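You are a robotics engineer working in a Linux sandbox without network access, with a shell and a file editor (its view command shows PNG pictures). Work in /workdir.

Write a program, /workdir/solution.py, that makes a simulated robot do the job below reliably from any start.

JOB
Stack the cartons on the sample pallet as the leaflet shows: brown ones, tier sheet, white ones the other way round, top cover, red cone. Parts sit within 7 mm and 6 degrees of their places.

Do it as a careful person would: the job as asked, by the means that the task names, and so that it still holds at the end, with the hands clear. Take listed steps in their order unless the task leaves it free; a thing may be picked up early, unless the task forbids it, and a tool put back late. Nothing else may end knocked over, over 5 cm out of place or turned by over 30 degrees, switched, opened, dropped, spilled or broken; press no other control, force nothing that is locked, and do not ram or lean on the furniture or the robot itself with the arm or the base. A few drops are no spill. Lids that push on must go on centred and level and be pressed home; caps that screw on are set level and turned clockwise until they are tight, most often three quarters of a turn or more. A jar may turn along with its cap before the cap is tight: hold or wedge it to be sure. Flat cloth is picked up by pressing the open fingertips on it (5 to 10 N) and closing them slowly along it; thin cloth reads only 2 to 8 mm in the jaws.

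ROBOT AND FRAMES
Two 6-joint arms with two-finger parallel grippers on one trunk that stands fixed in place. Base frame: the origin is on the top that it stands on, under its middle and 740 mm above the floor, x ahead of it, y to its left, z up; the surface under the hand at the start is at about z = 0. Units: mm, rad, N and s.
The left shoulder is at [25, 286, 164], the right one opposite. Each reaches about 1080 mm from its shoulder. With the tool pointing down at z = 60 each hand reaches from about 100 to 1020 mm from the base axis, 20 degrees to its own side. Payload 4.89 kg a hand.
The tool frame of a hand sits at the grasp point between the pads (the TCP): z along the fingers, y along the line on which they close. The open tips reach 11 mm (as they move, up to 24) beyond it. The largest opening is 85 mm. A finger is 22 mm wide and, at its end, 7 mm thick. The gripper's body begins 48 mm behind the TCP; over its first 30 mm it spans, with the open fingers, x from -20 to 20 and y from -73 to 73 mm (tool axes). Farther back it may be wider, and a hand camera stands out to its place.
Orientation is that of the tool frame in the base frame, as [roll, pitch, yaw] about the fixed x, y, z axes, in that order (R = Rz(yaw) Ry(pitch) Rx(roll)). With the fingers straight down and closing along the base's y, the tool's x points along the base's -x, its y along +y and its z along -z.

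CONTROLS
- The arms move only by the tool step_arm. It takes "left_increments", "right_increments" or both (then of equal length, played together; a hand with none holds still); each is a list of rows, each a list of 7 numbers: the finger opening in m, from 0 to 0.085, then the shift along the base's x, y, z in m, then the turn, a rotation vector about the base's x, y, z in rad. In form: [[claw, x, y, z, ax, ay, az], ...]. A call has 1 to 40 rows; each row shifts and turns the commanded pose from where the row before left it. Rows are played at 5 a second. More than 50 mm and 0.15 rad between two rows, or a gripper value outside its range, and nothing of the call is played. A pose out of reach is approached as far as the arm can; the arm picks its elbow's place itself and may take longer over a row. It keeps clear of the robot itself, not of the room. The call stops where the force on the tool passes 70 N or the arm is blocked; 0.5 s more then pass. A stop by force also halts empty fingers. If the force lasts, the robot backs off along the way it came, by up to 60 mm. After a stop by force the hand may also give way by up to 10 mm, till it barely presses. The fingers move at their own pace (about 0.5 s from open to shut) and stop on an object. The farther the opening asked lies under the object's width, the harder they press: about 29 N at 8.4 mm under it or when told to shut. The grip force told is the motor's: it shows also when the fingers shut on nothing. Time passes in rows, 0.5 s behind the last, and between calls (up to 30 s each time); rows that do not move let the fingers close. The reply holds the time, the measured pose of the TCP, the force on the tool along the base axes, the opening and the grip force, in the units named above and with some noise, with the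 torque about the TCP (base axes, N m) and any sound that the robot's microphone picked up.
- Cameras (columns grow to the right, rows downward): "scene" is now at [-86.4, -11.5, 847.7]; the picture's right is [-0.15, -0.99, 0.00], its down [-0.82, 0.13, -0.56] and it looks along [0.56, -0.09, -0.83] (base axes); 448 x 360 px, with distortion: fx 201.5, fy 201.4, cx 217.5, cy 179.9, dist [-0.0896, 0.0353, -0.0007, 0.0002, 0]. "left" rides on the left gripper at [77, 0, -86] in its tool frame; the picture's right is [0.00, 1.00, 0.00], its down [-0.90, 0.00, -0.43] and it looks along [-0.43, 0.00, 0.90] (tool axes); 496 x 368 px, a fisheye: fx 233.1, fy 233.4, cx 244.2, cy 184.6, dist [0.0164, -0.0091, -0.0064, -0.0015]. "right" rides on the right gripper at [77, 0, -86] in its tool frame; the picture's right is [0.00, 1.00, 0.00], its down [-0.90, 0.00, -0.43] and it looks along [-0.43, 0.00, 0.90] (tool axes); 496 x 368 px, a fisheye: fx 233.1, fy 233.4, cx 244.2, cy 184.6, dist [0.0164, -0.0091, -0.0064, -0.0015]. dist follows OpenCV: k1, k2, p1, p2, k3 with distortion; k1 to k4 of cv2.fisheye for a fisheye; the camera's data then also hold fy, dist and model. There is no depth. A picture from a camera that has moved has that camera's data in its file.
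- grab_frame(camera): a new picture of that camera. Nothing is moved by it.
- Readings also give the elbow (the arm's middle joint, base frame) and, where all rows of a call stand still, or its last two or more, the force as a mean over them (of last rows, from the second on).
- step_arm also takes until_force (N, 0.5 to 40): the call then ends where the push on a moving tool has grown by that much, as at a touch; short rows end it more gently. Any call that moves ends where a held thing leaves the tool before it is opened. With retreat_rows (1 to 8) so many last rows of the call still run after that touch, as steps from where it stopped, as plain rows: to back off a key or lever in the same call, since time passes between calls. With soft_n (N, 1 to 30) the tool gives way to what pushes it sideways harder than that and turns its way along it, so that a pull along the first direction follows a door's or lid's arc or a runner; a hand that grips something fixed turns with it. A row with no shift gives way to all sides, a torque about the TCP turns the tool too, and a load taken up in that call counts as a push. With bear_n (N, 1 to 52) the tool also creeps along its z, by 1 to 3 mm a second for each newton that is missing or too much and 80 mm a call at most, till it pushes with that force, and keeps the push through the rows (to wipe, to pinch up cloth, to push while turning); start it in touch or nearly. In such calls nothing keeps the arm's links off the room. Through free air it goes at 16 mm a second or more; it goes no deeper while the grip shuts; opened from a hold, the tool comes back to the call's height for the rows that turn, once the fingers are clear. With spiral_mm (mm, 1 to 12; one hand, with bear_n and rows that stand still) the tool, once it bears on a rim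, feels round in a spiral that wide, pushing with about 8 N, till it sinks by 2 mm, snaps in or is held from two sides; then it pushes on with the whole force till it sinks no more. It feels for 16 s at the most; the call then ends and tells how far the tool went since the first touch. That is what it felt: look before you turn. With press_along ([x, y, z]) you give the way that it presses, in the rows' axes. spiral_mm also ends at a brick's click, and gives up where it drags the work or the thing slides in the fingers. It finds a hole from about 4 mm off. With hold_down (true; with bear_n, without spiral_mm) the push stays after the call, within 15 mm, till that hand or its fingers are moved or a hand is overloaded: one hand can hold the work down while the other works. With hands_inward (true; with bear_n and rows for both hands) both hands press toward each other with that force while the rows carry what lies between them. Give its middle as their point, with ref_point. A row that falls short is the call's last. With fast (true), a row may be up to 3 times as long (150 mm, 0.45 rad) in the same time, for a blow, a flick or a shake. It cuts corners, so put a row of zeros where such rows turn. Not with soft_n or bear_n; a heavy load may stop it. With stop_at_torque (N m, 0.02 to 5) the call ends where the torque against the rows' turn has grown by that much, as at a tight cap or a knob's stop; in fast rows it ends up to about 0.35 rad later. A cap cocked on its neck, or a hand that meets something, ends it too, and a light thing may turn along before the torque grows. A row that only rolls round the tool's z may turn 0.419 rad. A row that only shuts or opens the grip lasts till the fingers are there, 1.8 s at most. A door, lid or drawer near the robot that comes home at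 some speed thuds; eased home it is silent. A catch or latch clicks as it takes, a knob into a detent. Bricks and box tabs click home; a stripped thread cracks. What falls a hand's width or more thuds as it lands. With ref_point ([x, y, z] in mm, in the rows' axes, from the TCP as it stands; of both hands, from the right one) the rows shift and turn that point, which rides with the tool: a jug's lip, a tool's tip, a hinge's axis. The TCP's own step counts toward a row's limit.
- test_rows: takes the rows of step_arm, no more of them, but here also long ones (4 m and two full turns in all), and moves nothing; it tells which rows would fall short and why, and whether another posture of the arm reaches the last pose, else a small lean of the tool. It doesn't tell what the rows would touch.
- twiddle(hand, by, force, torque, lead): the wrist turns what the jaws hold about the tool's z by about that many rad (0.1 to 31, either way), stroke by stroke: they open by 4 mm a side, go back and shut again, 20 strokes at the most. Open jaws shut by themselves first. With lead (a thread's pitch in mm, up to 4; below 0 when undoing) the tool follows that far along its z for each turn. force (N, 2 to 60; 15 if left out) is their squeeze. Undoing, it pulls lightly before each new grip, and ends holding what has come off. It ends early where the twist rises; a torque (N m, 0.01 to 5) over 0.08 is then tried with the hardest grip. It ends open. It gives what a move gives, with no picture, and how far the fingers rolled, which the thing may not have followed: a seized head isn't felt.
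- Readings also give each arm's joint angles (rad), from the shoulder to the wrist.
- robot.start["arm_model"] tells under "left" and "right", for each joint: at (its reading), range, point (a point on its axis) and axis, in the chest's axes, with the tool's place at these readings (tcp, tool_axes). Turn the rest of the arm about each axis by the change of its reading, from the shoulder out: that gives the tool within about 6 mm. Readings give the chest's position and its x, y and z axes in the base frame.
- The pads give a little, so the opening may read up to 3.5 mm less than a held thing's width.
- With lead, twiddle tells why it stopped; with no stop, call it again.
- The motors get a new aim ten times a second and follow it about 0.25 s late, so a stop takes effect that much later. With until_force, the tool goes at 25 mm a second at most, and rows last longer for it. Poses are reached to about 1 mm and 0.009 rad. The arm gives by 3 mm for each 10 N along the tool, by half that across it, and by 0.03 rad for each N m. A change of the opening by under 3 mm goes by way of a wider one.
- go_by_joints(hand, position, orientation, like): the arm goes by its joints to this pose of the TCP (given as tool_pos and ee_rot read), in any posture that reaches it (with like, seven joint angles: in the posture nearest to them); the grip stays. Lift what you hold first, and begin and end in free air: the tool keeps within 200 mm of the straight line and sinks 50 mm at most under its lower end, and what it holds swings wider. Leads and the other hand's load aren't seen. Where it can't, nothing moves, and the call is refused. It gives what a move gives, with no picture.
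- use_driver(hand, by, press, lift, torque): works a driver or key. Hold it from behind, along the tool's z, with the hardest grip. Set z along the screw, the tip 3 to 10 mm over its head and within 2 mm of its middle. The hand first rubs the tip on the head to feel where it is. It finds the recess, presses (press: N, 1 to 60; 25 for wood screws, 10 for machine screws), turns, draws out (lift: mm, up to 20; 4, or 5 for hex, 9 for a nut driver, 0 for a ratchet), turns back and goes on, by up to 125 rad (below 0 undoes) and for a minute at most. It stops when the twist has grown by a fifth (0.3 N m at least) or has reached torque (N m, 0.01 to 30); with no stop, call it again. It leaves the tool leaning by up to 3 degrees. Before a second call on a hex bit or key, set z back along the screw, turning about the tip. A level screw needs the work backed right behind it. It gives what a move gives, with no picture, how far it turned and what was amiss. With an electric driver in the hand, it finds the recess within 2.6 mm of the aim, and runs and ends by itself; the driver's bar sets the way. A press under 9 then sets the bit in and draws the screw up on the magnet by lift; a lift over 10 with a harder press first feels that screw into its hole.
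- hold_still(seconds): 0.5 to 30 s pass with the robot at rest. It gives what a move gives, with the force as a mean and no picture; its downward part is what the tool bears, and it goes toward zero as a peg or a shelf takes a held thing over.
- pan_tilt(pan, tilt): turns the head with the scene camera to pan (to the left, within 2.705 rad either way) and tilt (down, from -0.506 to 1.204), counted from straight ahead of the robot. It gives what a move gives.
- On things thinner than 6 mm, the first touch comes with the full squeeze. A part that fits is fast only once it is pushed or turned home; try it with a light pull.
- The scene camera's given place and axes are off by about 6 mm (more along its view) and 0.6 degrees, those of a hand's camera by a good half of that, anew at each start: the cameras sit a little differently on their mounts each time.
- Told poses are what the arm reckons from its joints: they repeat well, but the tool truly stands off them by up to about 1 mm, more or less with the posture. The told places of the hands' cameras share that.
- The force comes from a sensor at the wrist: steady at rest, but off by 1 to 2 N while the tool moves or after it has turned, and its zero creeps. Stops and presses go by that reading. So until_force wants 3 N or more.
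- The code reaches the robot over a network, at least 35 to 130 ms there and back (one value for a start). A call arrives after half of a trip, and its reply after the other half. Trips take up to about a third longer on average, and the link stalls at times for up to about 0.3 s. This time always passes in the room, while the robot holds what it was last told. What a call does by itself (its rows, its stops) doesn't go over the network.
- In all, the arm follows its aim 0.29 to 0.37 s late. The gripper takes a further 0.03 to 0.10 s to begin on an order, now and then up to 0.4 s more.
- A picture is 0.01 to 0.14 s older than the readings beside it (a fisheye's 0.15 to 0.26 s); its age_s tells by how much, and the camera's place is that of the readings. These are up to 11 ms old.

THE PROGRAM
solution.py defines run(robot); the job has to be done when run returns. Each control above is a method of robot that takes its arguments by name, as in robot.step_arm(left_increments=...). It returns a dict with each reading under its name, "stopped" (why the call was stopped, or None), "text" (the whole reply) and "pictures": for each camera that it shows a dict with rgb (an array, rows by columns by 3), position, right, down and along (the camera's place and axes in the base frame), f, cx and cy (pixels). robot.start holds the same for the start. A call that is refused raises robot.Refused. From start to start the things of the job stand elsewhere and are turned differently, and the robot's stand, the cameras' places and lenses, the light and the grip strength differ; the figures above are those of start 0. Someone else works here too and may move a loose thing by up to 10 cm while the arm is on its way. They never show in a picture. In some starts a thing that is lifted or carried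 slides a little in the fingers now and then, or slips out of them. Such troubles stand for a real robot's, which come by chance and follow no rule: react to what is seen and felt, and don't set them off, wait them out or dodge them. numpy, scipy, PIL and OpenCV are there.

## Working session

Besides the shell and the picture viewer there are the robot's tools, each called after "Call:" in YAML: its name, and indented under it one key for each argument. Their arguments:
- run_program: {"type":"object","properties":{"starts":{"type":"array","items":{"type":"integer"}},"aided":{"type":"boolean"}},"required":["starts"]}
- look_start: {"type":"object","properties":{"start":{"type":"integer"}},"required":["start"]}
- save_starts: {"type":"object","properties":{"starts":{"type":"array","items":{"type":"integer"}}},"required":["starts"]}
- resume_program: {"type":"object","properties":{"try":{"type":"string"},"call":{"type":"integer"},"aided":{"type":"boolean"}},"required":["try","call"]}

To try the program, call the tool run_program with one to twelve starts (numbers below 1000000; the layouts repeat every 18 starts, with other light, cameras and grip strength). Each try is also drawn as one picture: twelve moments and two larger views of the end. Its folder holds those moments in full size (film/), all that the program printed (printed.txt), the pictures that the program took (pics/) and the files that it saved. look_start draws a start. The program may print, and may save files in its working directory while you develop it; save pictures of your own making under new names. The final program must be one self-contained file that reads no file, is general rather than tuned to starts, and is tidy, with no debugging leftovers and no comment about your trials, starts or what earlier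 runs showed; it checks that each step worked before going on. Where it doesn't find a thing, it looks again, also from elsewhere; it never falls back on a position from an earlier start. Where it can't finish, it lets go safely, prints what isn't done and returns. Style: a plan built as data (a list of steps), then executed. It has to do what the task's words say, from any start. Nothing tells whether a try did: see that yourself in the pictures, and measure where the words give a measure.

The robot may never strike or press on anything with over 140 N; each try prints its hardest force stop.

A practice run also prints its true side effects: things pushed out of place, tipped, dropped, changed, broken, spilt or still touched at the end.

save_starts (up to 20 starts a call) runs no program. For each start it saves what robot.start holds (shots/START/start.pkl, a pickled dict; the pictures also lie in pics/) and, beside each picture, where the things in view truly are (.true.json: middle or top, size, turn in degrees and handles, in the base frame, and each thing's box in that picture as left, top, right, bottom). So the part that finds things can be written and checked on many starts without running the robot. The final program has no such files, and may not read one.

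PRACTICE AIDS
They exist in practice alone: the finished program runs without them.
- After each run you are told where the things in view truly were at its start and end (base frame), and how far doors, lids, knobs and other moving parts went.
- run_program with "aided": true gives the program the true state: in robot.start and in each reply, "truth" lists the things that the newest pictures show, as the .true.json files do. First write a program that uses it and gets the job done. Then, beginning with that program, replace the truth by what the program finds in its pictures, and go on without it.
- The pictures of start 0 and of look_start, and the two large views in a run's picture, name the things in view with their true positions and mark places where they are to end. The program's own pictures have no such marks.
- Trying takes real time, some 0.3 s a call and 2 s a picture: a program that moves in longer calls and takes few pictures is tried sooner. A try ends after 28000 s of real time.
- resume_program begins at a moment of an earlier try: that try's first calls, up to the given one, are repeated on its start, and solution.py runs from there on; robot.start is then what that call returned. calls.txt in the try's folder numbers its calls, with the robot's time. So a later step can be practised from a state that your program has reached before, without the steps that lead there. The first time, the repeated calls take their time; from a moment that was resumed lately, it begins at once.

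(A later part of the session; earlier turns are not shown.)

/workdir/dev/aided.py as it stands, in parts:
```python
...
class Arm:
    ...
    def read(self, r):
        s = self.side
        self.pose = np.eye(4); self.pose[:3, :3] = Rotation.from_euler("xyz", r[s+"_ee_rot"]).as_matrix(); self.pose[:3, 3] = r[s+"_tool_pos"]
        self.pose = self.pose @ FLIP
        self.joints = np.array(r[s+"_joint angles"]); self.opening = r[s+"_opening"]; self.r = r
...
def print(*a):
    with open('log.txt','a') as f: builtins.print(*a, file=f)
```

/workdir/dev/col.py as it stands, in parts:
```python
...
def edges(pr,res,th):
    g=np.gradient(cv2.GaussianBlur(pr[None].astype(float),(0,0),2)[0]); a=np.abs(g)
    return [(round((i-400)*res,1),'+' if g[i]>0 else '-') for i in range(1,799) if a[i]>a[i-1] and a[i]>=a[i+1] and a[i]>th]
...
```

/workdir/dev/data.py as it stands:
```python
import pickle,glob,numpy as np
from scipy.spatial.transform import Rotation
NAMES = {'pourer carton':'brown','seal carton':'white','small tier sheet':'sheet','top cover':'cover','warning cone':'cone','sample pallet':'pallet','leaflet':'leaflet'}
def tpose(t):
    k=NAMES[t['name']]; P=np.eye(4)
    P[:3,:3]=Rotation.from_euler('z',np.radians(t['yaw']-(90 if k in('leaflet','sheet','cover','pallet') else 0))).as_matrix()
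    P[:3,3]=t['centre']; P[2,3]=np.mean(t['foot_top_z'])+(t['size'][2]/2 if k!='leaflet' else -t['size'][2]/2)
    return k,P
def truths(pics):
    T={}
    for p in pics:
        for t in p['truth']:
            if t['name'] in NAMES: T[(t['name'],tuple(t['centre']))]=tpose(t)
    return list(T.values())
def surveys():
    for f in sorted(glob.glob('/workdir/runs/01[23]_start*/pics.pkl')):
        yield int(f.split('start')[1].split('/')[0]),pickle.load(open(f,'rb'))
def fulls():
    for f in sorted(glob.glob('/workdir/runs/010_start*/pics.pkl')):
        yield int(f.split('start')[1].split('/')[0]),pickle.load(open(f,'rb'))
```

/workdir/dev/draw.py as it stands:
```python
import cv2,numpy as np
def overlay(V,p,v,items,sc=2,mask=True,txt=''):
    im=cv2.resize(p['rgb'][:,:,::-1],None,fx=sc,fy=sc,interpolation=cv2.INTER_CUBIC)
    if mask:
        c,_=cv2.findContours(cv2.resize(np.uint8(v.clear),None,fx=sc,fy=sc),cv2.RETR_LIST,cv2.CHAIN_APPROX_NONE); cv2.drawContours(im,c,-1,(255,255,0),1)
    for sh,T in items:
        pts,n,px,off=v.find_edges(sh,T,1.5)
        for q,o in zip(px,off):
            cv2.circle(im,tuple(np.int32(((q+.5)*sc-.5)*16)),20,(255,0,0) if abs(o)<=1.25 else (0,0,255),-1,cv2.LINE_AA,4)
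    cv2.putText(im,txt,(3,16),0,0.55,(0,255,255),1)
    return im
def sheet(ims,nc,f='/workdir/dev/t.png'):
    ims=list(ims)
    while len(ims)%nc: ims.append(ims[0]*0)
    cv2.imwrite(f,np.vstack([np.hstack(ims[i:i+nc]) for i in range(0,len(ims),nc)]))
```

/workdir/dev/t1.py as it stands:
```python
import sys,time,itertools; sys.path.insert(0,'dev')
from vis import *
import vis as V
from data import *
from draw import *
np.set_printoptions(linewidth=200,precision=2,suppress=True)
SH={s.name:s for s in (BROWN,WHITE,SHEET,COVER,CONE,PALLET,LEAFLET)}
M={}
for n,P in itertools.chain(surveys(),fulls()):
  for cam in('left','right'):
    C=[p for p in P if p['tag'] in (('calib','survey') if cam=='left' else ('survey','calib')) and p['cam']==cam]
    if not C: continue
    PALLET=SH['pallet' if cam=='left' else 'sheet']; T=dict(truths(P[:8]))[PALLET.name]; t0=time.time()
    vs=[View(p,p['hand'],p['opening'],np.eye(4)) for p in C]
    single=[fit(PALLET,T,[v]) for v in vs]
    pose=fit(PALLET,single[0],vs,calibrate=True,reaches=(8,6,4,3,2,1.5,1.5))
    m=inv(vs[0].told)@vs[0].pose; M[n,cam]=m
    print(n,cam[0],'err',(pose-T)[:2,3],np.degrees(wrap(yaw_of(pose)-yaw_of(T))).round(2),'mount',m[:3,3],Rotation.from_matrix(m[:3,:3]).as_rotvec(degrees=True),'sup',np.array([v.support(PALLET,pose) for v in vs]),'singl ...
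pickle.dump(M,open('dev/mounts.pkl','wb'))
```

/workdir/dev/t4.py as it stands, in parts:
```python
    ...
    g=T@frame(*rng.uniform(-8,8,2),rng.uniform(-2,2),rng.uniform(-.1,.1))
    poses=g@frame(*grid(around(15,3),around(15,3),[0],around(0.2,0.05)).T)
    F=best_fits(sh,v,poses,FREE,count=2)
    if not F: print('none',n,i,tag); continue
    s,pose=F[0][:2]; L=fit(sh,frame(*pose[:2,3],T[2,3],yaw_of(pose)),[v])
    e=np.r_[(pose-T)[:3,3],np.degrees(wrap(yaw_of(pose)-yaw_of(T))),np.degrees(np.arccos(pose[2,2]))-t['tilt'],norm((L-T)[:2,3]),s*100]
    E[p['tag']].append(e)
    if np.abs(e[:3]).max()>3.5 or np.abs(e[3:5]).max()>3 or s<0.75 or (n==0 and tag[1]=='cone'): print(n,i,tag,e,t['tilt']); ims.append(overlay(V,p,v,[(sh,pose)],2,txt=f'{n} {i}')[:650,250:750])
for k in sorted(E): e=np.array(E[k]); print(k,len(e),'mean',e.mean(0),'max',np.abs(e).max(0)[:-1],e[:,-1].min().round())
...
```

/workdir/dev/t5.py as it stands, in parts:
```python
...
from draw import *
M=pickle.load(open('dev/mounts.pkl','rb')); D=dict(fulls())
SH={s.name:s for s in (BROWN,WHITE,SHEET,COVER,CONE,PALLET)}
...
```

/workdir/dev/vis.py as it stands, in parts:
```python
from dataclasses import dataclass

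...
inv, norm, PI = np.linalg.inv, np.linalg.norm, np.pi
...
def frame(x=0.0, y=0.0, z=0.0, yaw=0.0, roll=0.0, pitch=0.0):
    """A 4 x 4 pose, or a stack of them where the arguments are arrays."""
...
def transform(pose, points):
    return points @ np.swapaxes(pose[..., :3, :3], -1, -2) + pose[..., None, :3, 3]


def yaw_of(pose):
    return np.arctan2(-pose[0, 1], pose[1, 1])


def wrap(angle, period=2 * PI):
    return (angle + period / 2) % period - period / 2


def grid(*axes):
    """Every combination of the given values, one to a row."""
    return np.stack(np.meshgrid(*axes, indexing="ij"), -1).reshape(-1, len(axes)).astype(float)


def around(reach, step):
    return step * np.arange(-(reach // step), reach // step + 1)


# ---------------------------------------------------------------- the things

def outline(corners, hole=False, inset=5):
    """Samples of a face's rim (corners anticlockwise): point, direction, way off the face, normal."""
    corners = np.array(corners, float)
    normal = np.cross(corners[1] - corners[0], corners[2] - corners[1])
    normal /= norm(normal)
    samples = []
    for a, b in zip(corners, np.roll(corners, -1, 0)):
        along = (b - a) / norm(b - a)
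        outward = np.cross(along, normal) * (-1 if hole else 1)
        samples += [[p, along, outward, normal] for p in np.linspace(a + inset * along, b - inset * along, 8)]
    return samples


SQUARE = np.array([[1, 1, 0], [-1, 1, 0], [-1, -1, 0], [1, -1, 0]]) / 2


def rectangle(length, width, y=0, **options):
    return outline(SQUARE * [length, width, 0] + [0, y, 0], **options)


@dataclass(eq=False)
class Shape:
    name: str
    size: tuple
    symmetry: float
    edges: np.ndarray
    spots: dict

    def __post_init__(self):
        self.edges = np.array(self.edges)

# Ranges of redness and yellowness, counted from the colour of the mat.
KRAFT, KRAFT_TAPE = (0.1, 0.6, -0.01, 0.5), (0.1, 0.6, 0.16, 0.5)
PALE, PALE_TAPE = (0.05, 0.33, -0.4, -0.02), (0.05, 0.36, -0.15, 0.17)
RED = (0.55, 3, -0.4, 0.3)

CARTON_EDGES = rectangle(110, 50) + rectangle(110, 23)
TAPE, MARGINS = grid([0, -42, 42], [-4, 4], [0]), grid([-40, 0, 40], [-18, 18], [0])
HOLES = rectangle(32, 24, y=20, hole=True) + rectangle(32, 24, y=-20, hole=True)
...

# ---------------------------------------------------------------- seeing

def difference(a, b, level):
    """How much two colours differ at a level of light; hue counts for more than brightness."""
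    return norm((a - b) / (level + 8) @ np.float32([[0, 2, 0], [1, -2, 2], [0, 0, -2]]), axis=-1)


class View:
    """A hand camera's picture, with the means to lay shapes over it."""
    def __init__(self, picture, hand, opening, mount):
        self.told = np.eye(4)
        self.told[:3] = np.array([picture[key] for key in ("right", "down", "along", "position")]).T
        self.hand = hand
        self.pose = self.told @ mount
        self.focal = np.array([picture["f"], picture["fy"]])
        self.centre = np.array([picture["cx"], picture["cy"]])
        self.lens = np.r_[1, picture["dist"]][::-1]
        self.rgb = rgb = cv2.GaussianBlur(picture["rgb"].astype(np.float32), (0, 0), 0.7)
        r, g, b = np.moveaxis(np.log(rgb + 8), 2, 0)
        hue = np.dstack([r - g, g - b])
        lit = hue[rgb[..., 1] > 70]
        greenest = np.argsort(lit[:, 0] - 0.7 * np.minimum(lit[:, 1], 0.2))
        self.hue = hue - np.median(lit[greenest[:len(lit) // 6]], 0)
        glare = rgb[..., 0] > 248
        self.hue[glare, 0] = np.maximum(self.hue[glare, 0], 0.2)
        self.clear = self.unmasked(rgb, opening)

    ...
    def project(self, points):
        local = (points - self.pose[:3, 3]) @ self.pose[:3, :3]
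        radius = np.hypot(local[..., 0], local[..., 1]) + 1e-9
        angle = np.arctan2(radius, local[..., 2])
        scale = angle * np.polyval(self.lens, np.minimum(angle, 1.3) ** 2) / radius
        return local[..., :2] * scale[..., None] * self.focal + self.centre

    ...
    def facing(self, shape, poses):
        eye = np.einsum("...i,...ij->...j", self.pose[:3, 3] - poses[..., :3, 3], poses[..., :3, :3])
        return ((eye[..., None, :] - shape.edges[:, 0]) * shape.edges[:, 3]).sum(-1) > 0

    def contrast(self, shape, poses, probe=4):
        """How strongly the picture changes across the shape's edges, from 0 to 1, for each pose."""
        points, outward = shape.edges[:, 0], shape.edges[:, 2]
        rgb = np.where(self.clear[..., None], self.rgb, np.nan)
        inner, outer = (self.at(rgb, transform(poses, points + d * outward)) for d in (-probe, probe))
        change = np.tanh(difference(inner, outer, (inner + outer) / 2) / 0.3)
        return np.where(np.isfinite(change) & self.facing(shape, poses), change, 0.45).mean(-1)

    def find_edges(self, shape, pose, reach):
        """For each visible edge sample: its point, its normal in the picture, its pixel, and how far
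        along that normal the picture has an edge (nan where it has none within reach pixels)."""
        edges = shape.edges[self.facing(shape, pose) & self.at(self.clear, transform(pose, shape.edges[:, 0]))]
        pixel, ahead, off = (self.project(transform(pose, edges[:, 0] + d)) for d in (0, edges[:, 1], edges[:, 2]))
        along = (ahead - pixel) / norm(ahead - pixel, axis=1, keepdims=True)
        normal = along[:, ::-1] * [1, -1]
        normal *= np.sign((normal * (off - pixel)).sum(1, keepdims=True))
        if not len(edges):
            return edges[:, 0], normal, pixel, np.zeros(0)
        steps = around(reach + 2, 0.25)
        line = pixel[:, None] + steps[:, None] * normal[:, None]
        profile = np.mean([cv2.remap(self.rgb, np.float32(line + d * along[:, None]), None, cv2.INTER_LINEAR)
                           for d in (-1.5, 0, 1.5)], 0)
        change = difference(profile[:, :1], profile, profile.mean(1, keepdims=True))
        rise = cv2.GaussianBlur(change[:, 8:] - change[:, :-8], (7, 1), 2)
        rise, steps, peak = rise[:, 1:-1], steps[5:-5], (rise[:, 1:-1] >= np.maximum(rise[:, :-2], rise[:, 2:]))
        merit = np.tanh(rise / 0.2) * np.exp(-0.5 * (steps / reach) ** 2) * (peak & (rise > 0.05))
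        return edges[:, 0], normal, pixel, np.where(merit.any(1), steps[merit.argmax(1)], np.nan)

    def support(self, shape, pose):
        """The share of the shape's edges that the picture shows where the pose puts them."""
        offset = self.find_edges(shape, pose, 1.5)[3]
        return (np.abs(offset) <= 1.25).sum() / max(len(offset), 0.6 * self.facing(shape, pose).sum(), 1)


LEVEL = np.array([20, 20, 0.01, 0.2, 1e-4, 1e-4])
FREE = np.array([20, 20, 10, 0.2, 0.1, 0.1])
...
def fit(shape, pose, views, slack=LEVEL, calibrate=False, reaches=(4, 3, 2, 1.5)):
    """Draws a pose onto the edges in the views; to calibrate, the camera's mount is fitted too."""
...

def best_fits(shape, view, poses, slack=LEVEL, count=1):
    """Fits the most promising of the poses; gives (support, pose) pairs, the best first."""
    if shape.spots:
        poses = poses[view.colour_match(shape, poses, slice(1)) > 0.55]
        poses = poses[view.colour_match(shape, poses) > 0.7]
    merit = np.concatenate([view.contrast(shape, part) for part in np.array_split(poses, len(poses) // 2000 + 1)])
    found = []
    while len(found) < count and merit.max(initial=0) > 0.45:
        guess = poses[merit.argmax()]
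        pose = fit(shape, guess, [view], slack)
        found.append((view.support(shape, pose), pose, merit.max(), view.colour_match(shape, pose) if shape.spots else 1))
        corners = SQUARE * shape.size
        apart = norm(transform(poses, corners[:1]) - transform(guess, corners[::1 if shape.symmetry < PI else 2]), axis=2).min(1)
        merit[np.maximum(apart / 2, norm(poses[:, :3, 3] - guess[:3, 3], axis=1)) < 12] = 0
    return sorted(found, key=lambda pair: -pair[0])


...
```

View /workdir/dev/t.png

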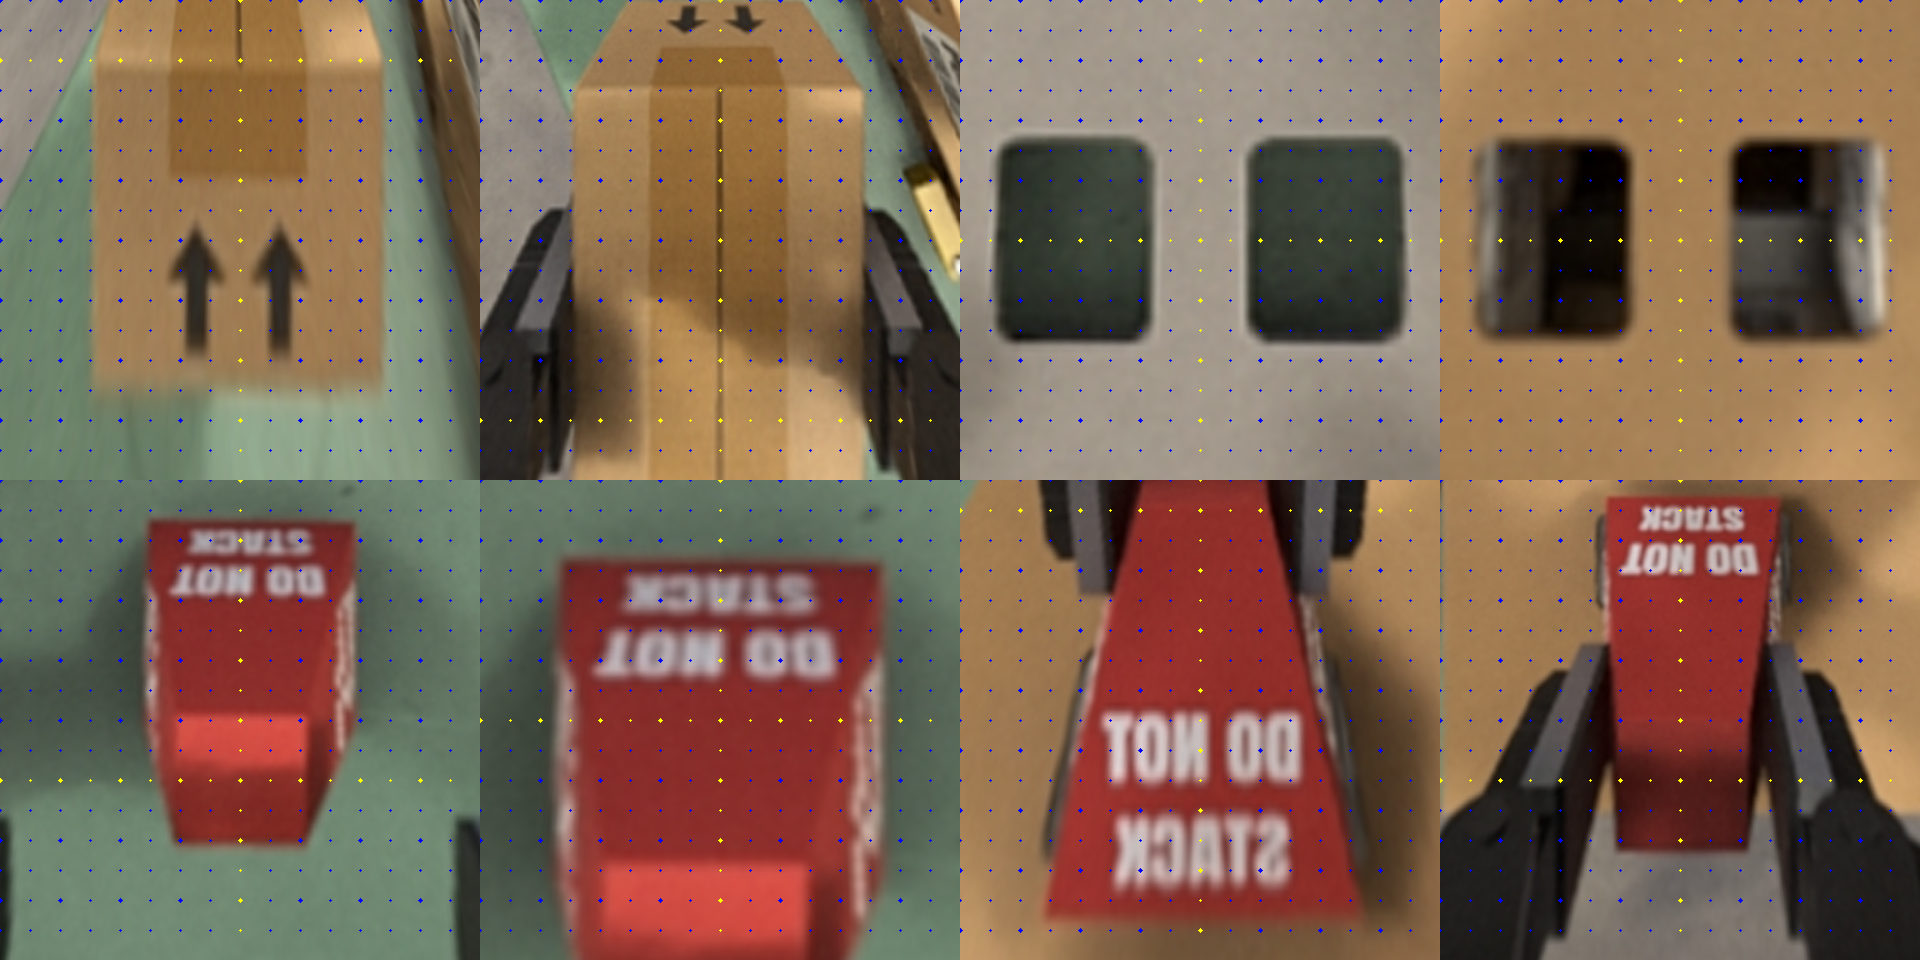

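```bash
cd /workdir && python - <<'E'
s=open('dev/vis.py').read()
a=s.index('# ---------------------------------------------------------------- the things'); b=s.index('# ---------------------------------------------------------------- seeing')
s=s[:a]+'''# ---------------------------------------------------------------- the things

SQUARE = np.array([[1, 1, 0], [-1, 1, 0], [-1, -1, 0], [1, -1, 0]]) / 2


def outline(corners, sides=range(4), hole=False, inset=5):
    """Samples of a face's rim (corners anticlockwise): point, direction, way off the face, normal."""
    normal = np.cross(corners[1] - corners[0], corners[2] - corners[1])
    normal = normal / norm(normal)
    samples = []
    for side in sides:
        a, b = corners[side], corners[(side + 1) % 4]
        along = (b - a) / norm(b - a)
        outward = np.cross(along, normal) * (-1 if hole else 1)
        samples += [[p, along, outward, normal] for p in np.linspace(a + inset * along, b - inset * along, 8)]
    return samples


def rectangle(length, width, pose=np.eye(4), **options):
    return outline(transform(pose, SQUARE * [length, width, 0]), **options)


@dataclass(eq=False)
class Shape:
    name: str
    size: tuple
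    symmetry: float
    edges: np.ndarray
    spots: dict
    detail: tuple = ()

    def __post_init__(self):
        self.edges = np.array(self.edges)

    def close_up(self):
        return replace(self, edges=[*self.edges, *self.detail])

# Ranges of redness and yellowness, counted from the colour of the mat.
KRAFT, KRAFT_TAPE = (0.1, 0.6, -0.01, 0.5), (0.1, 0.6, 0.16, 0.5)
PALE, PALE_TAPE = (0.05, 0.33, -0.4, -0.02), (0.05, 0.36, -0.15, 0.17)
RED = (0.55, 3, -0.4, 0.3)

CARTON_TOP = rectangle(110, 50) + rectangle(110, 23)
CARTON_ENDS = [sample for yaw in (0, PI) for height, width in ((55, 50), (19, 23))
               for sample in rectangle(height, width, frame(yaw=yaw) @ frame(55, 0, -height / 2, pitch=PI / 2), sides=(0, 2, 3))]
TAPE, MARGINS = grid([0, -42, 42], [-4, 4], [0]), grid([-40, 0, 40], [-18, 18], [0])
HOLES = rectangle(34, 26, frame(y=21), hole=True) + rectangle(34, 26, frame(y=-21), hole=True)
PANEL = grid([0, -70, 70], [0, -70, 70], [0])
CONE_TOP, CONE_FOOT = SQUARE * 22, SQUARE * 54 - [0, 0, 70]
CONE_EDGES = sum((outline(np.array([CONE_FOOT[k - 1], CONE_FOOT[k], CONE_TOP[k], CONE_TOP[k - 1]]), (0, 1, 3)) for k in range(4)), [])
SLAT_GAPS = sum((rectangle(6.5, 176, frame(x), sides=(1, 3), hole=True) for x in (-54.75, -18.25, 18.25, 54.75)), [])
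PAGE = np.array([[95, -210, 3], [95, 210, 3], [-54, 210, 264], [-54, -210, 264]])

BROWN = Shape("brown", (110, 50, 55), PI, CARTON_TOP, {KRAFT_TAPE: TAPE, KRAFT: MARGINS}, CARTON_ENDS)
WHITE = Shape("white", (110, 50, 55), PI, CARTON_TOP, {PALE_TAPE: TAPE, PALE: MARGINS}, CARTON_ENDS)
SHEET = Shape("sheet", (166, 166, 4), PI, rectangle(166, 166) * 2 + HOLES, {PALE: PANEL})
COVER = Shape("cover", (176, 176, 23), PI, rectangle(176, 176) * 2 + HOLES, {KRAFT: PANEL})
CONE = Shape("cone", (54, 54, 70), PI / 2, CONE_EDGES + outline(CONE_TOP), {RED: grid([0, -6, 6], [0, -6, 6], [0])})
PALLET = Shape("pallet", (176, 176, 36), PI, rectangle(176, 176, inset=40) * 2 + SLAT_GAPS, {KRAFT: PANEL})
LEAFLET = Shape("leaflet", (193, 420, 265), 2 * PI, outline(PAGE), {})


'''+s[b:]
s=s.replace('import dataclass','import dataclass, replace')
s=s.replace('''        steps = around(reach + 2, 0.25)
        line = pixel[:, None] + steps[:, None] * normal[:, None]
''','''        steps = around(reach + 2, 0.25)
        line = pixel[:, None] + steps[:, None] * normal[:, None]
        line[:, 0] = pixel - normal * np.clip(6 * (normal * (off - pixel)).sum(1, keepdims=True), 3, 9)
''').replace("change[:, 8:] - change[:, :-8], (7, 1), 2)","change[:, 9:-1] - change[:, 1:-9], (7, 1), 2)").replace("steps[5:-5]","steps[6:-6]")
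s=s.replace("return ((eye[..., None, :] - shape.edges[:, 0]) * shape.edges[:, 3]).sum(-1) > 0","sight = eye[..., None, :] - shape.edges[:, 0]\n        return (sight * shape.edges[:, 3]).sum(-1) > 0.04 * norm(sight, axis=-1)")
s=s.replace("return (np.abs(offset) <= 1.25).sum() /","return np.nansum(np.exp(-(offset / 1.5) ** 2)) /")
s=s.replace("def best_fits(shape, view, poses, slack=LEVEL, count=1):","def best_fits(shape, view, poses, slack=LEVEL, count=1, step=5):").replace("view.contrast(shape, part)","view.contrast(shape, part, 0.8 * step)").replace("axis=1)) < 12] = 0","axis=1)) < 2.2 * step] = 0")
s=s.replace("MOUNT =","HELD = np.array([10, 1, 10, 0.01, 0.01, 0.2])\nMOUNT =")
open('dev/vis.py','w').write(s)
s=open('dev/t4.py').read()
a=s.index("    poses=g@"); b=s.index("    if not F")
s=s[:a]+'''    if tag[0] in('lift','over'):
        sh=sh.close_up(); e=np.sign((inv(p['hand'])@T)[0,3])*12*(tag[1] in('brown','white'))
        poses=p['hand']@frame(*grid(around(18,1.5),[0],np.arange(-24,5,2),[0],[0],around(.4,.04)).T)@frame(e,0,{'cone':3,'sheet':-7,'cover':-7}.get(tag[1],9))
        F=best_fits(sh,v,poses,HELD,count=4,step=1.5)
    else:
        g[2,3]=T[2,3]
        poses=g@frame(*grid(around(14,2),around(14,2),[0],around(0.15,0.03)).T)
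        F=best_fits(sh,v,poses,LEVEL,count=3,step=2)
'''+s[b:]
s=s.replace("s,pose=F[0][:2]; L=fit(sh,frame(*pose[:2,3],T[2,3],yaw_of(pose)),[v])","s,L=F[0][:2]; pose=L if tag[0] in('lift','over') else fit(sh,L,[v],FREE,reaches=(2,1.5)); pose=pose@frame(z=-sh.size[2]/2); T=T@frame(z=-sh.size[2]/2)")
s=s.replace("s<0.75 or (n==0 and tag[1]=='cone')","s<0.5").replace(">3.5",">2.8")
open('dev/t4.py','w').write(s)
E
python dev/t1.py | cut -c1-130 | tail -8; python dev/t4.py
```

```text
0 l err [0.52 0.25] -0.06 mount [1.71 2.86 0.84] [ 0.16  0.09 -0.13] sup [0.88 0.94 0.93 0.88 0.88] single [3.13 2.54 2.47 3.26 2.
0 r err [ 0.41 -0.21] 0.09 mount [-1.01 -1.91 -6.02] [-0.31  0.25 -0.42] sup [0.97 0.98 0.98 0.96 0.13] single [3.41 1.83 3.53 3.6
11 l err [-0.1  -0.53] -0.0 mount [2.25 2.12 1.98] [ 0.11 -0.07 -0.03] sup [0.91 0.97 0.94 0.9  0.89] single [2.76 3.4  2.76 2.41 
11 r err [0.54 0.18] 0.12 mount [ 1.43 -0.89  4.95] [0.52 0.13 0.1 ] sup [0.96 0.97 0.95 0.91 0.11] single [3.41 5.38 6.04 9.46 0.
13 l err [ 0.4  -0.16] 0.01 mount [5.17 2.9  2.86] [-0.02 -0.22 -0.19] sup [0.92 0.97 0.95 0.89 0.9 ] single [4.72 5.45 4.73 5.54 
13 r err [-0.24  0.75] 0.02 mount [ 3.06  0.1  -0.27] [ 0.12  0.11 -0.  ] sup [0.98 0.99 0.99 0.98 0.17] single [3.52 2.85 2.86 3.
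3 l err [ 0.81 -0.07] 0.04 mount [ 0.93  1.98 -3.08] [-0.12  0.06 -0.01] sup [0.85 0.96 0.94 0.89 0.89] single [2.98 1.27 1.69 0.5
3 r err [-0.51  0.44] -0.02 mount [0.59 1.   4.52] [-0.3   0.39 -0.3 ] sup [0.99 0.98 0.99 0.93 0.14] single [4.25 6.7  8.09 5.63 
0 10 ['lift', 'brown'] [ -1.5   1.6  -0.7 179.8   2.4   3.1  85.3] 0
0 11 ['over', 'brown'] [ -0.9   1.4  -0.9 179.7   2.3   2.4  84.2] 0
0 15 ['lift', 'brown'] [   0.9    0.5   -0.8 -179.9    0.4    8.7   81.4] 16
0 16 ['over', 'brown'] [  0.1   0.1  -1.9 179.6  -0.1   6.9  83.1] 15
0 26 ['lift', 'brown'] [   0.1    0.1   -1.6 -179.9    0.9    0.3   87.7] 0
0 27 ['over', 'brown'] [   1.3   -0.7   -1.  -179.7    0.6    1.2   91.7] 0
0 31 ['lift', 'brown'] [   0.7    0.3   -0.6 -179.4    0.3    0.8   90.9] 0
0 32 ['over', 'brown'] [  -0.5    0.4   -1.5 -179.6    0.8    0.7   82.5] 0
0 41 ['lift', 'white'] [-2.4 -3.1  0.9 -0.1  4.3  6.  82.1] 0
0 42 ['over', 'white'] [-3.7 -0.   0.8 -0.3  4.4  5.8 78.7] 0
none 0 46 ['lift', 'white']
0 50 ['lift', 'white'] [  -2.6   -2.     0.3 -179.9    3.7    5.5   85.9] 1
0 51 ['over', 'white'] [  0.5   0.5  -1.1 179.9   2.1   2.5  88.8] 4
0 57 ['lift', 'white'] [ 1.4  0.  -2.9 -0.3  0.3  1.2 86.5] 0
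0 58 ['over', 'white'] [ 1.8  1.1 -2.9 -0.3  0.4  2.2 87.6] 0
0 62 ['lift', 'white'] [ -0.9   0.3  -0.9 179.9   3.1   2.2  83.5] 0
0 63 ['over', 'white'] [   1.1   -0.    -1.6 -179.9    1.3    2.3   89. ] 3
0 67 ['lift', 'cover'] [   1.7    0.4   -0.4 -179.8    0.2    1.7   75.4] 0
0 68 ['over', 'cover'] [  0.6   0.5  -0.2 179.7   0.2   0.8  76.2] 0
11 10 ['lift', 'brown'] [ -0.7   0.9  -1.1 179.6   2.2   2.2  85. ] 0
11 11 ['over', 'brown'] [  -1.5    0.1   -1.1 -179.6    2.3    2.6   85.5] 0
11 21 ['lift', 'brown'] [  -0.     0.2    0.2 -180.     0.6    0.2   82.5] 0
11 22 ['over', 'brown'] [  -0.3    0.9   -2.8 -178.8    4.     1.1   75.9] 0
11 31 ['lift', 'brown'] [  0.3  -0.9  -1.  179.7  -0.1   0.6  87.4] 1
11 32 ['over', 'brown'] [  -0.1    1.    -0.7 -179.7   -0.6    2.1   71.3] 3
11 43 ['lift', 'white'] [   0.9    1.5   -0.  -179.7    3.1    3.1   83.4] 0
11 44 ['over', 'white'] [  -4.2   -0.3    0.5 -179.7    2.6    6.    80.5] 1
11 48 ['lift', 'white'] [  -0.5    1.     0.5 -179.7    1.7    2.4   83.6] 1
11 49 ['over', 'white'] [ -0.4  -3.5  -0.6 180.    4.7   5.8  75.7] 0
11 55 ['lift', 'white'] [   2.1   -0.5   -2.6 -179.6    0.4    2.    88.5] 0
11 56 ['over', 'white'] [  1.2  -0.4  -2.5 179.9  -0.2   1.3  85.4] 1
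11 60 ['lift', 'white'] [  0.7   0.3  -2.2 179.9   3.1   0.8  82. ] 0
11 61 ['over', 'white'] [   0.3   -0.7   -2.8 -179.8    3.     0.9   82.6] 0
11 65 ['lift', 'cover'] [   0.1   -1.6   -0.9 -180.     0.5    1.7   72.7] 0
11 66 ['over', 'cover'] [   0.8    0.1   -0.4 -179.5    0.1    0.8   77.4] 0
none 11 70 ['lift', 'cone']
11 74 ['lift', 'cone'] [  0.3  -0.4  -0.1 -90.9   0.5   0.2  68.9] 0
11 75 ['over', 'cone'] [ -0.3  -0.7   0.7 -91.    0.6   0.7  63.1] 0
13 10 ['lift', 'brown'] [   0.9    1.3   -0.5 -179.8    2.1    2.5   84.7] 0
13 11 ['over', 'brown'] [  -1.1    0.1   -0.3 -179.6    2.5    2.3   84.6] 0
13 26 ['lift', 'brown'] [ -0.1   1.8  -1.2 179.5   1.5   2.5  73.2] 0
13 27 ['over', 'brown'] [   1.5    0.6   -1.1 -180.    -0.8    1.7   87.7] 1
13 41 ['lift', 'white'] [  -1.8    0.3    0.4 -179.8    3.2    3.3   83.8] 0
13 42 ['over', 'white'] [  -3.     1.8   -0.3 -179.8    4.4    5.4   78. ] 0
13 46 ['lift', 'white'] [-1.1  2.  -0.6 -0.   3.   3.5 84.7] 0
13 47 ['over', 'white'] [-0.7 -3.7  0.6  0.1  4.2  5.8 75.5] 0
13 53 ['lift', 'white'] [  1.8  -0.9  -1.9 179.9  -0.9   2.   85.2] 1
13 54 ['over', 'white'] [  1.2   0.1  -2.1 179.8   0.2   2.2  87.8] 2
13 68 ['lift', 'cone'] [-0.7 -0.   2.4 89.1  0.5  1.6 65.4] 1
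13 69 ['over', 'cone'] [-0.2  0.3  1.3 89.4  0.6  0.7 70.1] 0
3 33 ['lift', 'brown'] [   0.8   -0.1   -2.1 -179.6    0.5    0.8   86.6] 0
3 34 ['over', 'brown'] [ -0.3   1.1  -1.9 180.    0.3   1.3  67.3] 0
3 43 ['lift', 'white'] [ -1.2   1.3  -0.9 179.7   1.7   2.3  84.9] 0
3 44 ['over', 'white'] [  -2.8    0.6   -0.5 -179.8    3.5    4.5   79.7] 0
none 3 49 ['over', 'white']
3 54 ['over', 'white'] [-0.5 -3.2 -0.1  0.2  2.4  4.8 74.7] 1
3 60 ['lift', 'white'] [   2.3    0.3   -2.1 -180.     0.4    2.2   89. ] 0
3 61 ['over', 'white'] [   2.     0.6   -2.7 -179.8    0.1    2.1   89.2] 0
3 65 ['lift', 'white'] [ -1.7   0.6  -0.8 179.9   3.6   3.5  81.9] 0
none 3 66 ['over', 'white']
3 70 ['lift', 'white'] [  -1.2    1.6   -0.9 -179.6    1.9    3.4   83.1] 1
3 71 ['over', 'white'] [   1.7    1.7   -0.8 -179.7    3.3    3.8   80.1] 0
3 75 ['lift', 'cover'] [  1.1  -0.5   0.  179.9   0.3   1.3  73.3] 0
3 76 ['over', 'cover'] [   1.7   -0.4   -0.3 -180.     0.4    1.6   72.5] 0
3 80 ['lift', 'cone'] [   2.1    0.2   -0.8 -179.2    0.7    3.    69.6] 1
3 81 ['over', 'cone'] [  1.4   0.1  -1.1 179.9   0.9   1.9  66. ] 0
after brown 16 mean [ 0.4 -0.2 -0.8  0.2  0.8  0.8 95. ] max [2.5 1.4 2.8 0.6 2.1 1.3] 83.0
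after cone 4 mean [-0.3 -0.3  0.8  1.5  0.4  0.7 64.5] max [0.9 0.8 1.5 2.1 0.5 0.9] 63.0
after cover 4 mean [ 0.5  0.1 -0.1  0.1  0.3  0.8 93.6] max [1.  1.  0.3 0.2 0.4 1. ] 92.0
after sheet 4 mean [ 0.   0.3  0.6 -0.   0.1  0.7 94.1] max [0.5 0.9 1.  0.2 0.2 1. ] 92.0
after white 16 mean [ 0.1  0.  -0.6 -0.   0.6  0.7 96. ] max [1.2 1.3 1.9 0.5 2.5 1.1] 91.0
hover brown 17 mean [ 0.1  0.1  0.1  0.   0.7  0.7 95.4] max [0.6 1.3 1.4 0.5 1.6 1.3] 79.0
hover cone 5 mean [-0.   0.1  0.5  0.5  0.4  0.6 67.1] max [0.8 0.8 1.5 1.6 0.6 0.9] 62.0
hover cover 4 mean [ 0.7 -0.1  0.3 -0.1  0.2  1.  94. ] max [1.6 0.8 0.7 0.2 0.3 1.6] 91.0
hover sheet 4 mean [ 0.   0.5  0.5 -0.   0.1  0.5 97.3] max [0.4 0.9 0.8 0.  0.2 0.9] 95.0
hover white 20 mean [ 0.1  0.2  0.  -0.1  0.6  0.8 96.2] max [1.1 1.3 1.8 0.5 1.1 1.6] 82.0
lift brown 16 mean [  0.2   0.5  -1.2 -22.4   1.    2.   85.1] max [  1.8   2.2   2.3 180.    2.7   8.7] 73.0
lift cone 4 mean [  0.6   0.2   0.4 -45.2   0.4   1.6  67.5] max [  2.1   0.9   2.4 179.2   0.7   3. ] 65.0
lift cover 4 mean [  0.8  -0.5  -0.2 -45.    0.2   1.3  73.4] max [  1.7   1.6   0.9 180.    0.5   1.7] 72.0
lift sheet 4 mean [-0.1  0.4  0.7 -0.   0.3  0.7 77.9] max [0.6 1.  1.1 0.3 0.7 1. ] 75.0
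lift white 18 mean [ -0.4   0.2  -0.9 -19.9   2.3   2.8  83.8] max [  2.6   3.1   2.9 180.    4.3   6. ] 79.0
near brown 17 mean [ 0.2 -0.   0.1 -0.   0.6  1.  89.3] max [1.2 2.7 1.9 0.6 2.2 2.8] 61.0
near cone 5 mean [ 0.2 -0.   0.1  0.5  0.3  0.5 64.5] max [0.8 0.3 0.7 0.8 0.5 0.8] 63.0
near cover 4 mean [ 0.9 -0.3  0.1 -0.1  0.3  1.2 92.9] max [1.3 0.8 0.6 0.2 0.4 1.5] 91.0
near sheet 4 mean [ 0.2  0.6  0.8  0.   0.2  0.8 91.4] max [0.5 1.  1.1 0.1 0.3 1.1] 87.0
near white 20 mean [ 0.4  0.2 -0.2 -0.1  0.2  1.  94.1] max [1.4 1.6 1.4 0.5 0.6 1.7] 87.0
over brown 16 mean [  0.1   0.2  -1.2 -44.9   0.9   2.3  80.2] max [  1.5   2.    2.8 180.    4.    6.9] 67.0
over cone 4 mean [ 0.   0.2  0.4 44.7  0.5  1.2 66.3] max [  1.4   1.1   1.3 179.9   0.9   1.9] 63.0
over cover 4 mean [  1.1  -0.   -0.3 -44.9   0.3   1.1  74.6] max [  1.7   0.5   0.4 180.    0.6   1.6] 72.0
over sheet 4 mean [-0.1  0.4  1.1 -0.1  0.3  0.7 77.4] max [0.3 1.1 1.6 0.4 0.4 1.1] 75.0
over white 16 mean [ -0.3  -0.3  -1.1 -33.7   2.3   3.5  82.5] max [  4.2   3.7   2.9 180.    4.7   6. ] 75.0
```

```bash
cd /workdir && cat > dev/t6.py <<'E'
import sys,time,itertools,collections; sys.path.insert(0,'dev')
from vis import *
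from data import *
np.set_printoptions(linewidth=200,precision=2,suppress=True)
SH={s.name:s for s in (BROWN,WHITE,SHEET,COVER,CONE,PALLET)}
M=pickle.load(open('dev/mounts.pkl','rb'))
E=collections.defaultdict(list)
import warnings; warnings.simplefilter('ignore')
for n,P in fulls():
  for i,p in enumerate(P):
    tag=p['tag'].split()
    if len(tag)<2 or tag[0]=='lost' or tag[1] not in('brown','white'): continue
    sh=SH[tag[1]].close_up(); v=View(p,p['hand'],p['opening'],M[n,p['cam']])
    ref=(P[i-1] if tag[0]=='after' else p)['hand'][:3,3]
    c=[t for t in p['truth'] if NAMES.get(t['name'])==tag[1]]
    if not c: continue
    t=min(c,key=lambda t:norm((np.array(t['centre'])-ref)*[1,1,.3])); T=tpose(t)[1]
    if t['tilt'] or p['opening']<5: continue
    T=frame(*T[:3,3],yaw_of(p['hand'])+wrap(yaw_of(T)-yaw_of(p['hand']),PI))
    T=fit(sh,T,[v],reaches=(3,2))
    row=[]
    for j in range(0,len(sh.edges),8):
        s=replace(sh,edges=sh.edges[j:j+8]); pts,nn,px,off=v.find_edges(s,T,2.5)
        sc=((v.project(transform(T,pts+s.edges[0,2]))-px)*nn).sum(1); row.append(np.nanmedian(off/sc))
    E[tag[1],tag[0] if tag[0] not in('lift','over') else 'held'+str(np.sign((inv(p['hand'])@T)[0,3]))].append(row)
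print('top: +y -x -y +x | tape: +y -x -y +x | near end: sides,bottom, tape sides, tape end')
for k in sorted(E): print(k,len(E[k]),np.nanmedian(E[k],0)[np.r_[:8,14:20]])
E
python dev/t6.py
```

```text
top: +y -x -y +x | tape: +y -x -y +x | near end: sides,bottom, tape sides, tape end
('brown', 'after') 16 [-0.25  0.   -0.23 -0.34  0.24  0.    0.22 -0.38  0.   -0.73  0.    1.44 -1.71  0.  ]
('brown', 'held-1.0') 10 [-0.72 -0.02 -0.85 -0.88 -0.02  0.04 -0.05 -0.95 -1.07 -0.97  2.34  0.12 -0.12  0.  ]
('brown', 'held1.0') 12 [-0.64  0.19 -0.7    nan  0.1   0.24  0.     nan -0.94 -0.95 -0.43  0.    0.    0.  ]
('brown', 'hover') 17 [ 0.    0.    0.   -0.16  0.21  0.    0.21 -0.31 -0.64 -0.6   0.    0.4   0.23 -1.07]
('brown', 'near') 17 [-0.08  0.1  -0.15  0.    0.23  0.14  0.18  0.   -0.64 -0.46 -1.    0.29  0.15  0.16]
('white', 'after') 16 [-0.24  0.   -0.05 -0.27  0.06 -0.2   0.   -0.27 -3.16  0.64   nan -3.33 -2.2  -1.56]
('white', 'held-1.0') 18 [-0.74 -0.02 -0.82 -0.28  0.   -0.06  0.   -0.28 -0.89 -0.95  5.2   0.6   0.34  1.01]
('white', 'held1.0') 5 [-0.89  0.19 -0.88   nan -0.1   0.2  -0.14   nan -1.07 -1.13  0.   -0.28 -0.22 -0.34]
('white', 'hover') 20 [ 0.    0.2   0.   -0.28  0.11  0.15  0.1  -0.29 -0.67 -1.19 -1.01 -0.35 -0.28 -7.51]
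('white', 'near') 20 [-0.15  0.1  -0.15 -0.31  0.21  0.13  0.16 -0.31 -0.66 -0.75  0.26 -0.79 -0.26 -1.04]
```

```bash
cd /workdir && ls runs/010_start0 runs/010_start0/film start0 start0/pics && python -c "
from PIL import Image
im=Image.open('runs/010_start0/film.png'); print(im.size)"
```

```text
runs/010_start0:
calls.txt
film
film.png
log.txt
pics
pics.pkl
printed.txt
solution.py

runs/010_start0/film:
00_0s.png
01_19s.png
02_42s.png
03_69s.png
04_90s.png
05_108s.png
06_129s.png
07_156s.png
08_186s.png
09_236s.png
10_281s.png
11_329s.png

start0:
pics

start0/pics:
000_left.json
000_left.png
000_right.json
000_right.png
000_scene.json
000_scene.png
(1280, 1000)
```

View /workdir/runs/010_start0/film.png

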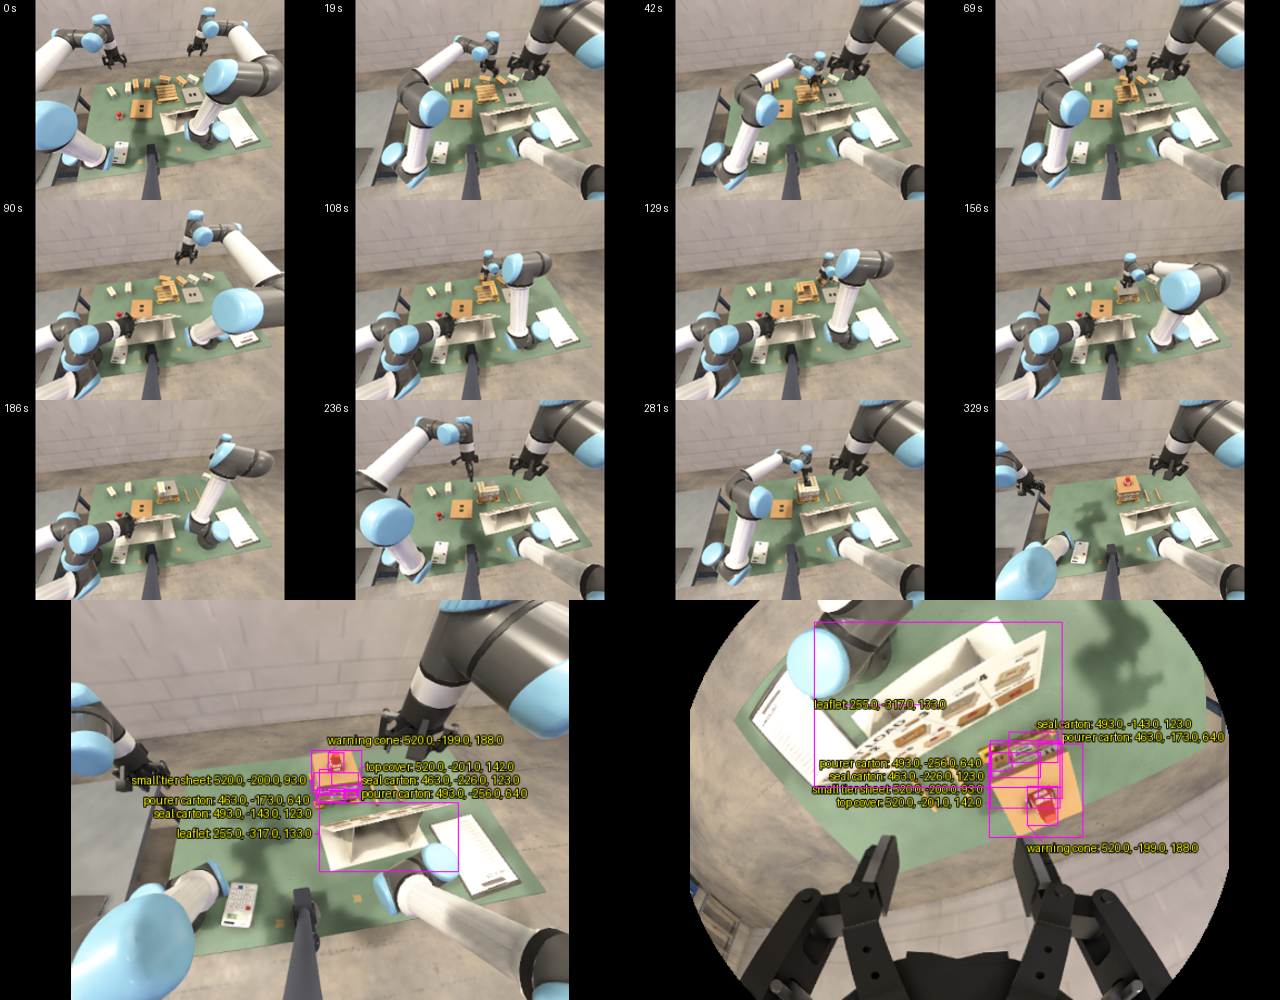

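```bash
cd /workdir && python - <<'E'
s=open('dev/vis.py').read()
s=s.replace("        self.rgb = rgb = cv2.GaussianBlur(picture[\"rgb\"].astype(np.float32), (0, 0), 0.7)\n","        self.rgb = cv2.GaussianBlur(np.float32(picture[\"rgb\"]) ** 2, (0, 0), 0.7)\n        rgb = np.sqrt(self.rgb)\n")
s=s.replace("(a - b) / (level + 8) @ np.float32([[0, 2, 0], [1, -2, 2], [0, 0, -2]])","(a - b) / (level + 600) @ np.float32([[0, 1, 0], [0.5, -1, 1], [0, 0, -1]])")
open('dev/vis.py','w').write(s)
E
python dev/t1.py | cut -c1-130 | tail -8; python dev/t6.py
```

```text
0 l err [0.54 0.31] -0.07 mount [1.4  2.94 0.14] [ 0.14  0.15 -0.12] sup [0.89 0.95 0.95 0.92 0.92] single [3.08 2.83 2.41 3.1  2.
0 r err [ 0.34 -0.46] 0.08 mount [-0.76 -1.73 -6.21] [-0.28  0.2  -0.43] sup [0.99 0.99 0.99 0.99 0.13] single [3.28 1.81 3.57 3.8
11 l err [-0.08 -0.59] -0.02 mount [2.18 2.15 1.35] [ 0.07 -0.07 -0.  ] sup [0.91 0.96 0.95 0.93 0.92] single [2.5  3.67 2.75 2.39
11 r err [ 0.56 -0.23] 0.09 mount [ 2.35 -0.9   4.71] [ 0.49 -0.01  0.05] sup [0.99 0.99 0.99 0.99 0.11] single [3.39 5.45 6.18 9.
13 l err [ 0.41 -0.23] -0.0 mount [5.07 3.03 2.11] [-0.04 -0.21 -0.18] sup [0.9  0.97 0.97 0.93 0.93] single [4.6  5.57 4.74 5.35 
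13 r err [-0.23  0.49] 0.0 mount [ 3.13  0.1  -0.36] [ 0.11  0.07 -0.01] sup [0.99 0.99 0.99 0.99 0.18] single [3.47 2.97 2.94 3.7
3 l err [ 0.84 -0.12] -0.02 mount [ 0.68  1.93 -3.88] [-0.18  0.09  0.04] sup [0.86 0.95 0.97 0.93 0.93] single [2.81 1.18 1.84 0.
3 r err [-0.5   0.18] 0.02 mount [0.73 1.13 4.26] [-0.3   0.35 -0.32] sup [0.99 0.99 0.99 0.96 0.15] single [4.25 6.7  8.12 5.47 4
top: +y -x -y +x | tape: +y -x -y +x | near end: sides,bottom, tape sides, tape end
('brown', 'after') 16 [-0.51  0.   -0.38 -0.35  0.25  0.    0.24 -0.31  0.   -0.74  0.    2.01 -0.32  0.99]
('brown', 'held-1.0') 10 [-0.49 -0.04 -0.72  0.14  0.19  0.    0.1   0.   -0.9  -0.8   4.34  0.27  0.07  1.27]
('brown', 'held1.0') 12 [-0.68  0.11 -0.59   nan  0.15  0.12  0.17   nan -1.   -0.89 -0.57  0.06  0.05  0.08]
('brown', 'hover') 17 [-0.22  0.   -0.24 -0.32  0.32  0.    0.32 -0.31 -0.69 -0.7   0.    0.34  0.23 -2.12]
('brown', 'near') 17 [-0.18  0.1  -0.2   0.    0.34  0.14  0.35  0.15 -0.64 -0.46 -1.13  0.44  0.3   0.84]
('white', 'after') 16 [-0.45 -0.05 -0.22 -0.27  0.23 -0.2   0.22 -0.27 -3.28  0.69   nan -3.66 -2.53  0.27]
('white', 'held-1.0') 18 [-0.76 -0.04 -0.78  0.    0.09 -0.08  0.05  0.   -0.81 -0.93  5.35  0.73  0.46  1.88]
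('white', 'held1.0') 5 [-0.76  0.1  -0.65   nan  0.12  0.1   0.     nan -1.15 -0.97 -0.64  0.   -0.1   0.  ]
('white', 'hover') 20 [ -0.21   0.21  -0.21  -0.32   0.27   0.21   0.23  -0.37  -0.74  -1.21 -12.17  -0.56  -0.5   -7.35]
('white', 'near') 20 [ -0.17   0.18  -0.16  -0.26   0.33   0.14   0.31  -0.31  -0.73  -0.65 -12.3   -0.65  -0.71 -13.33]
```

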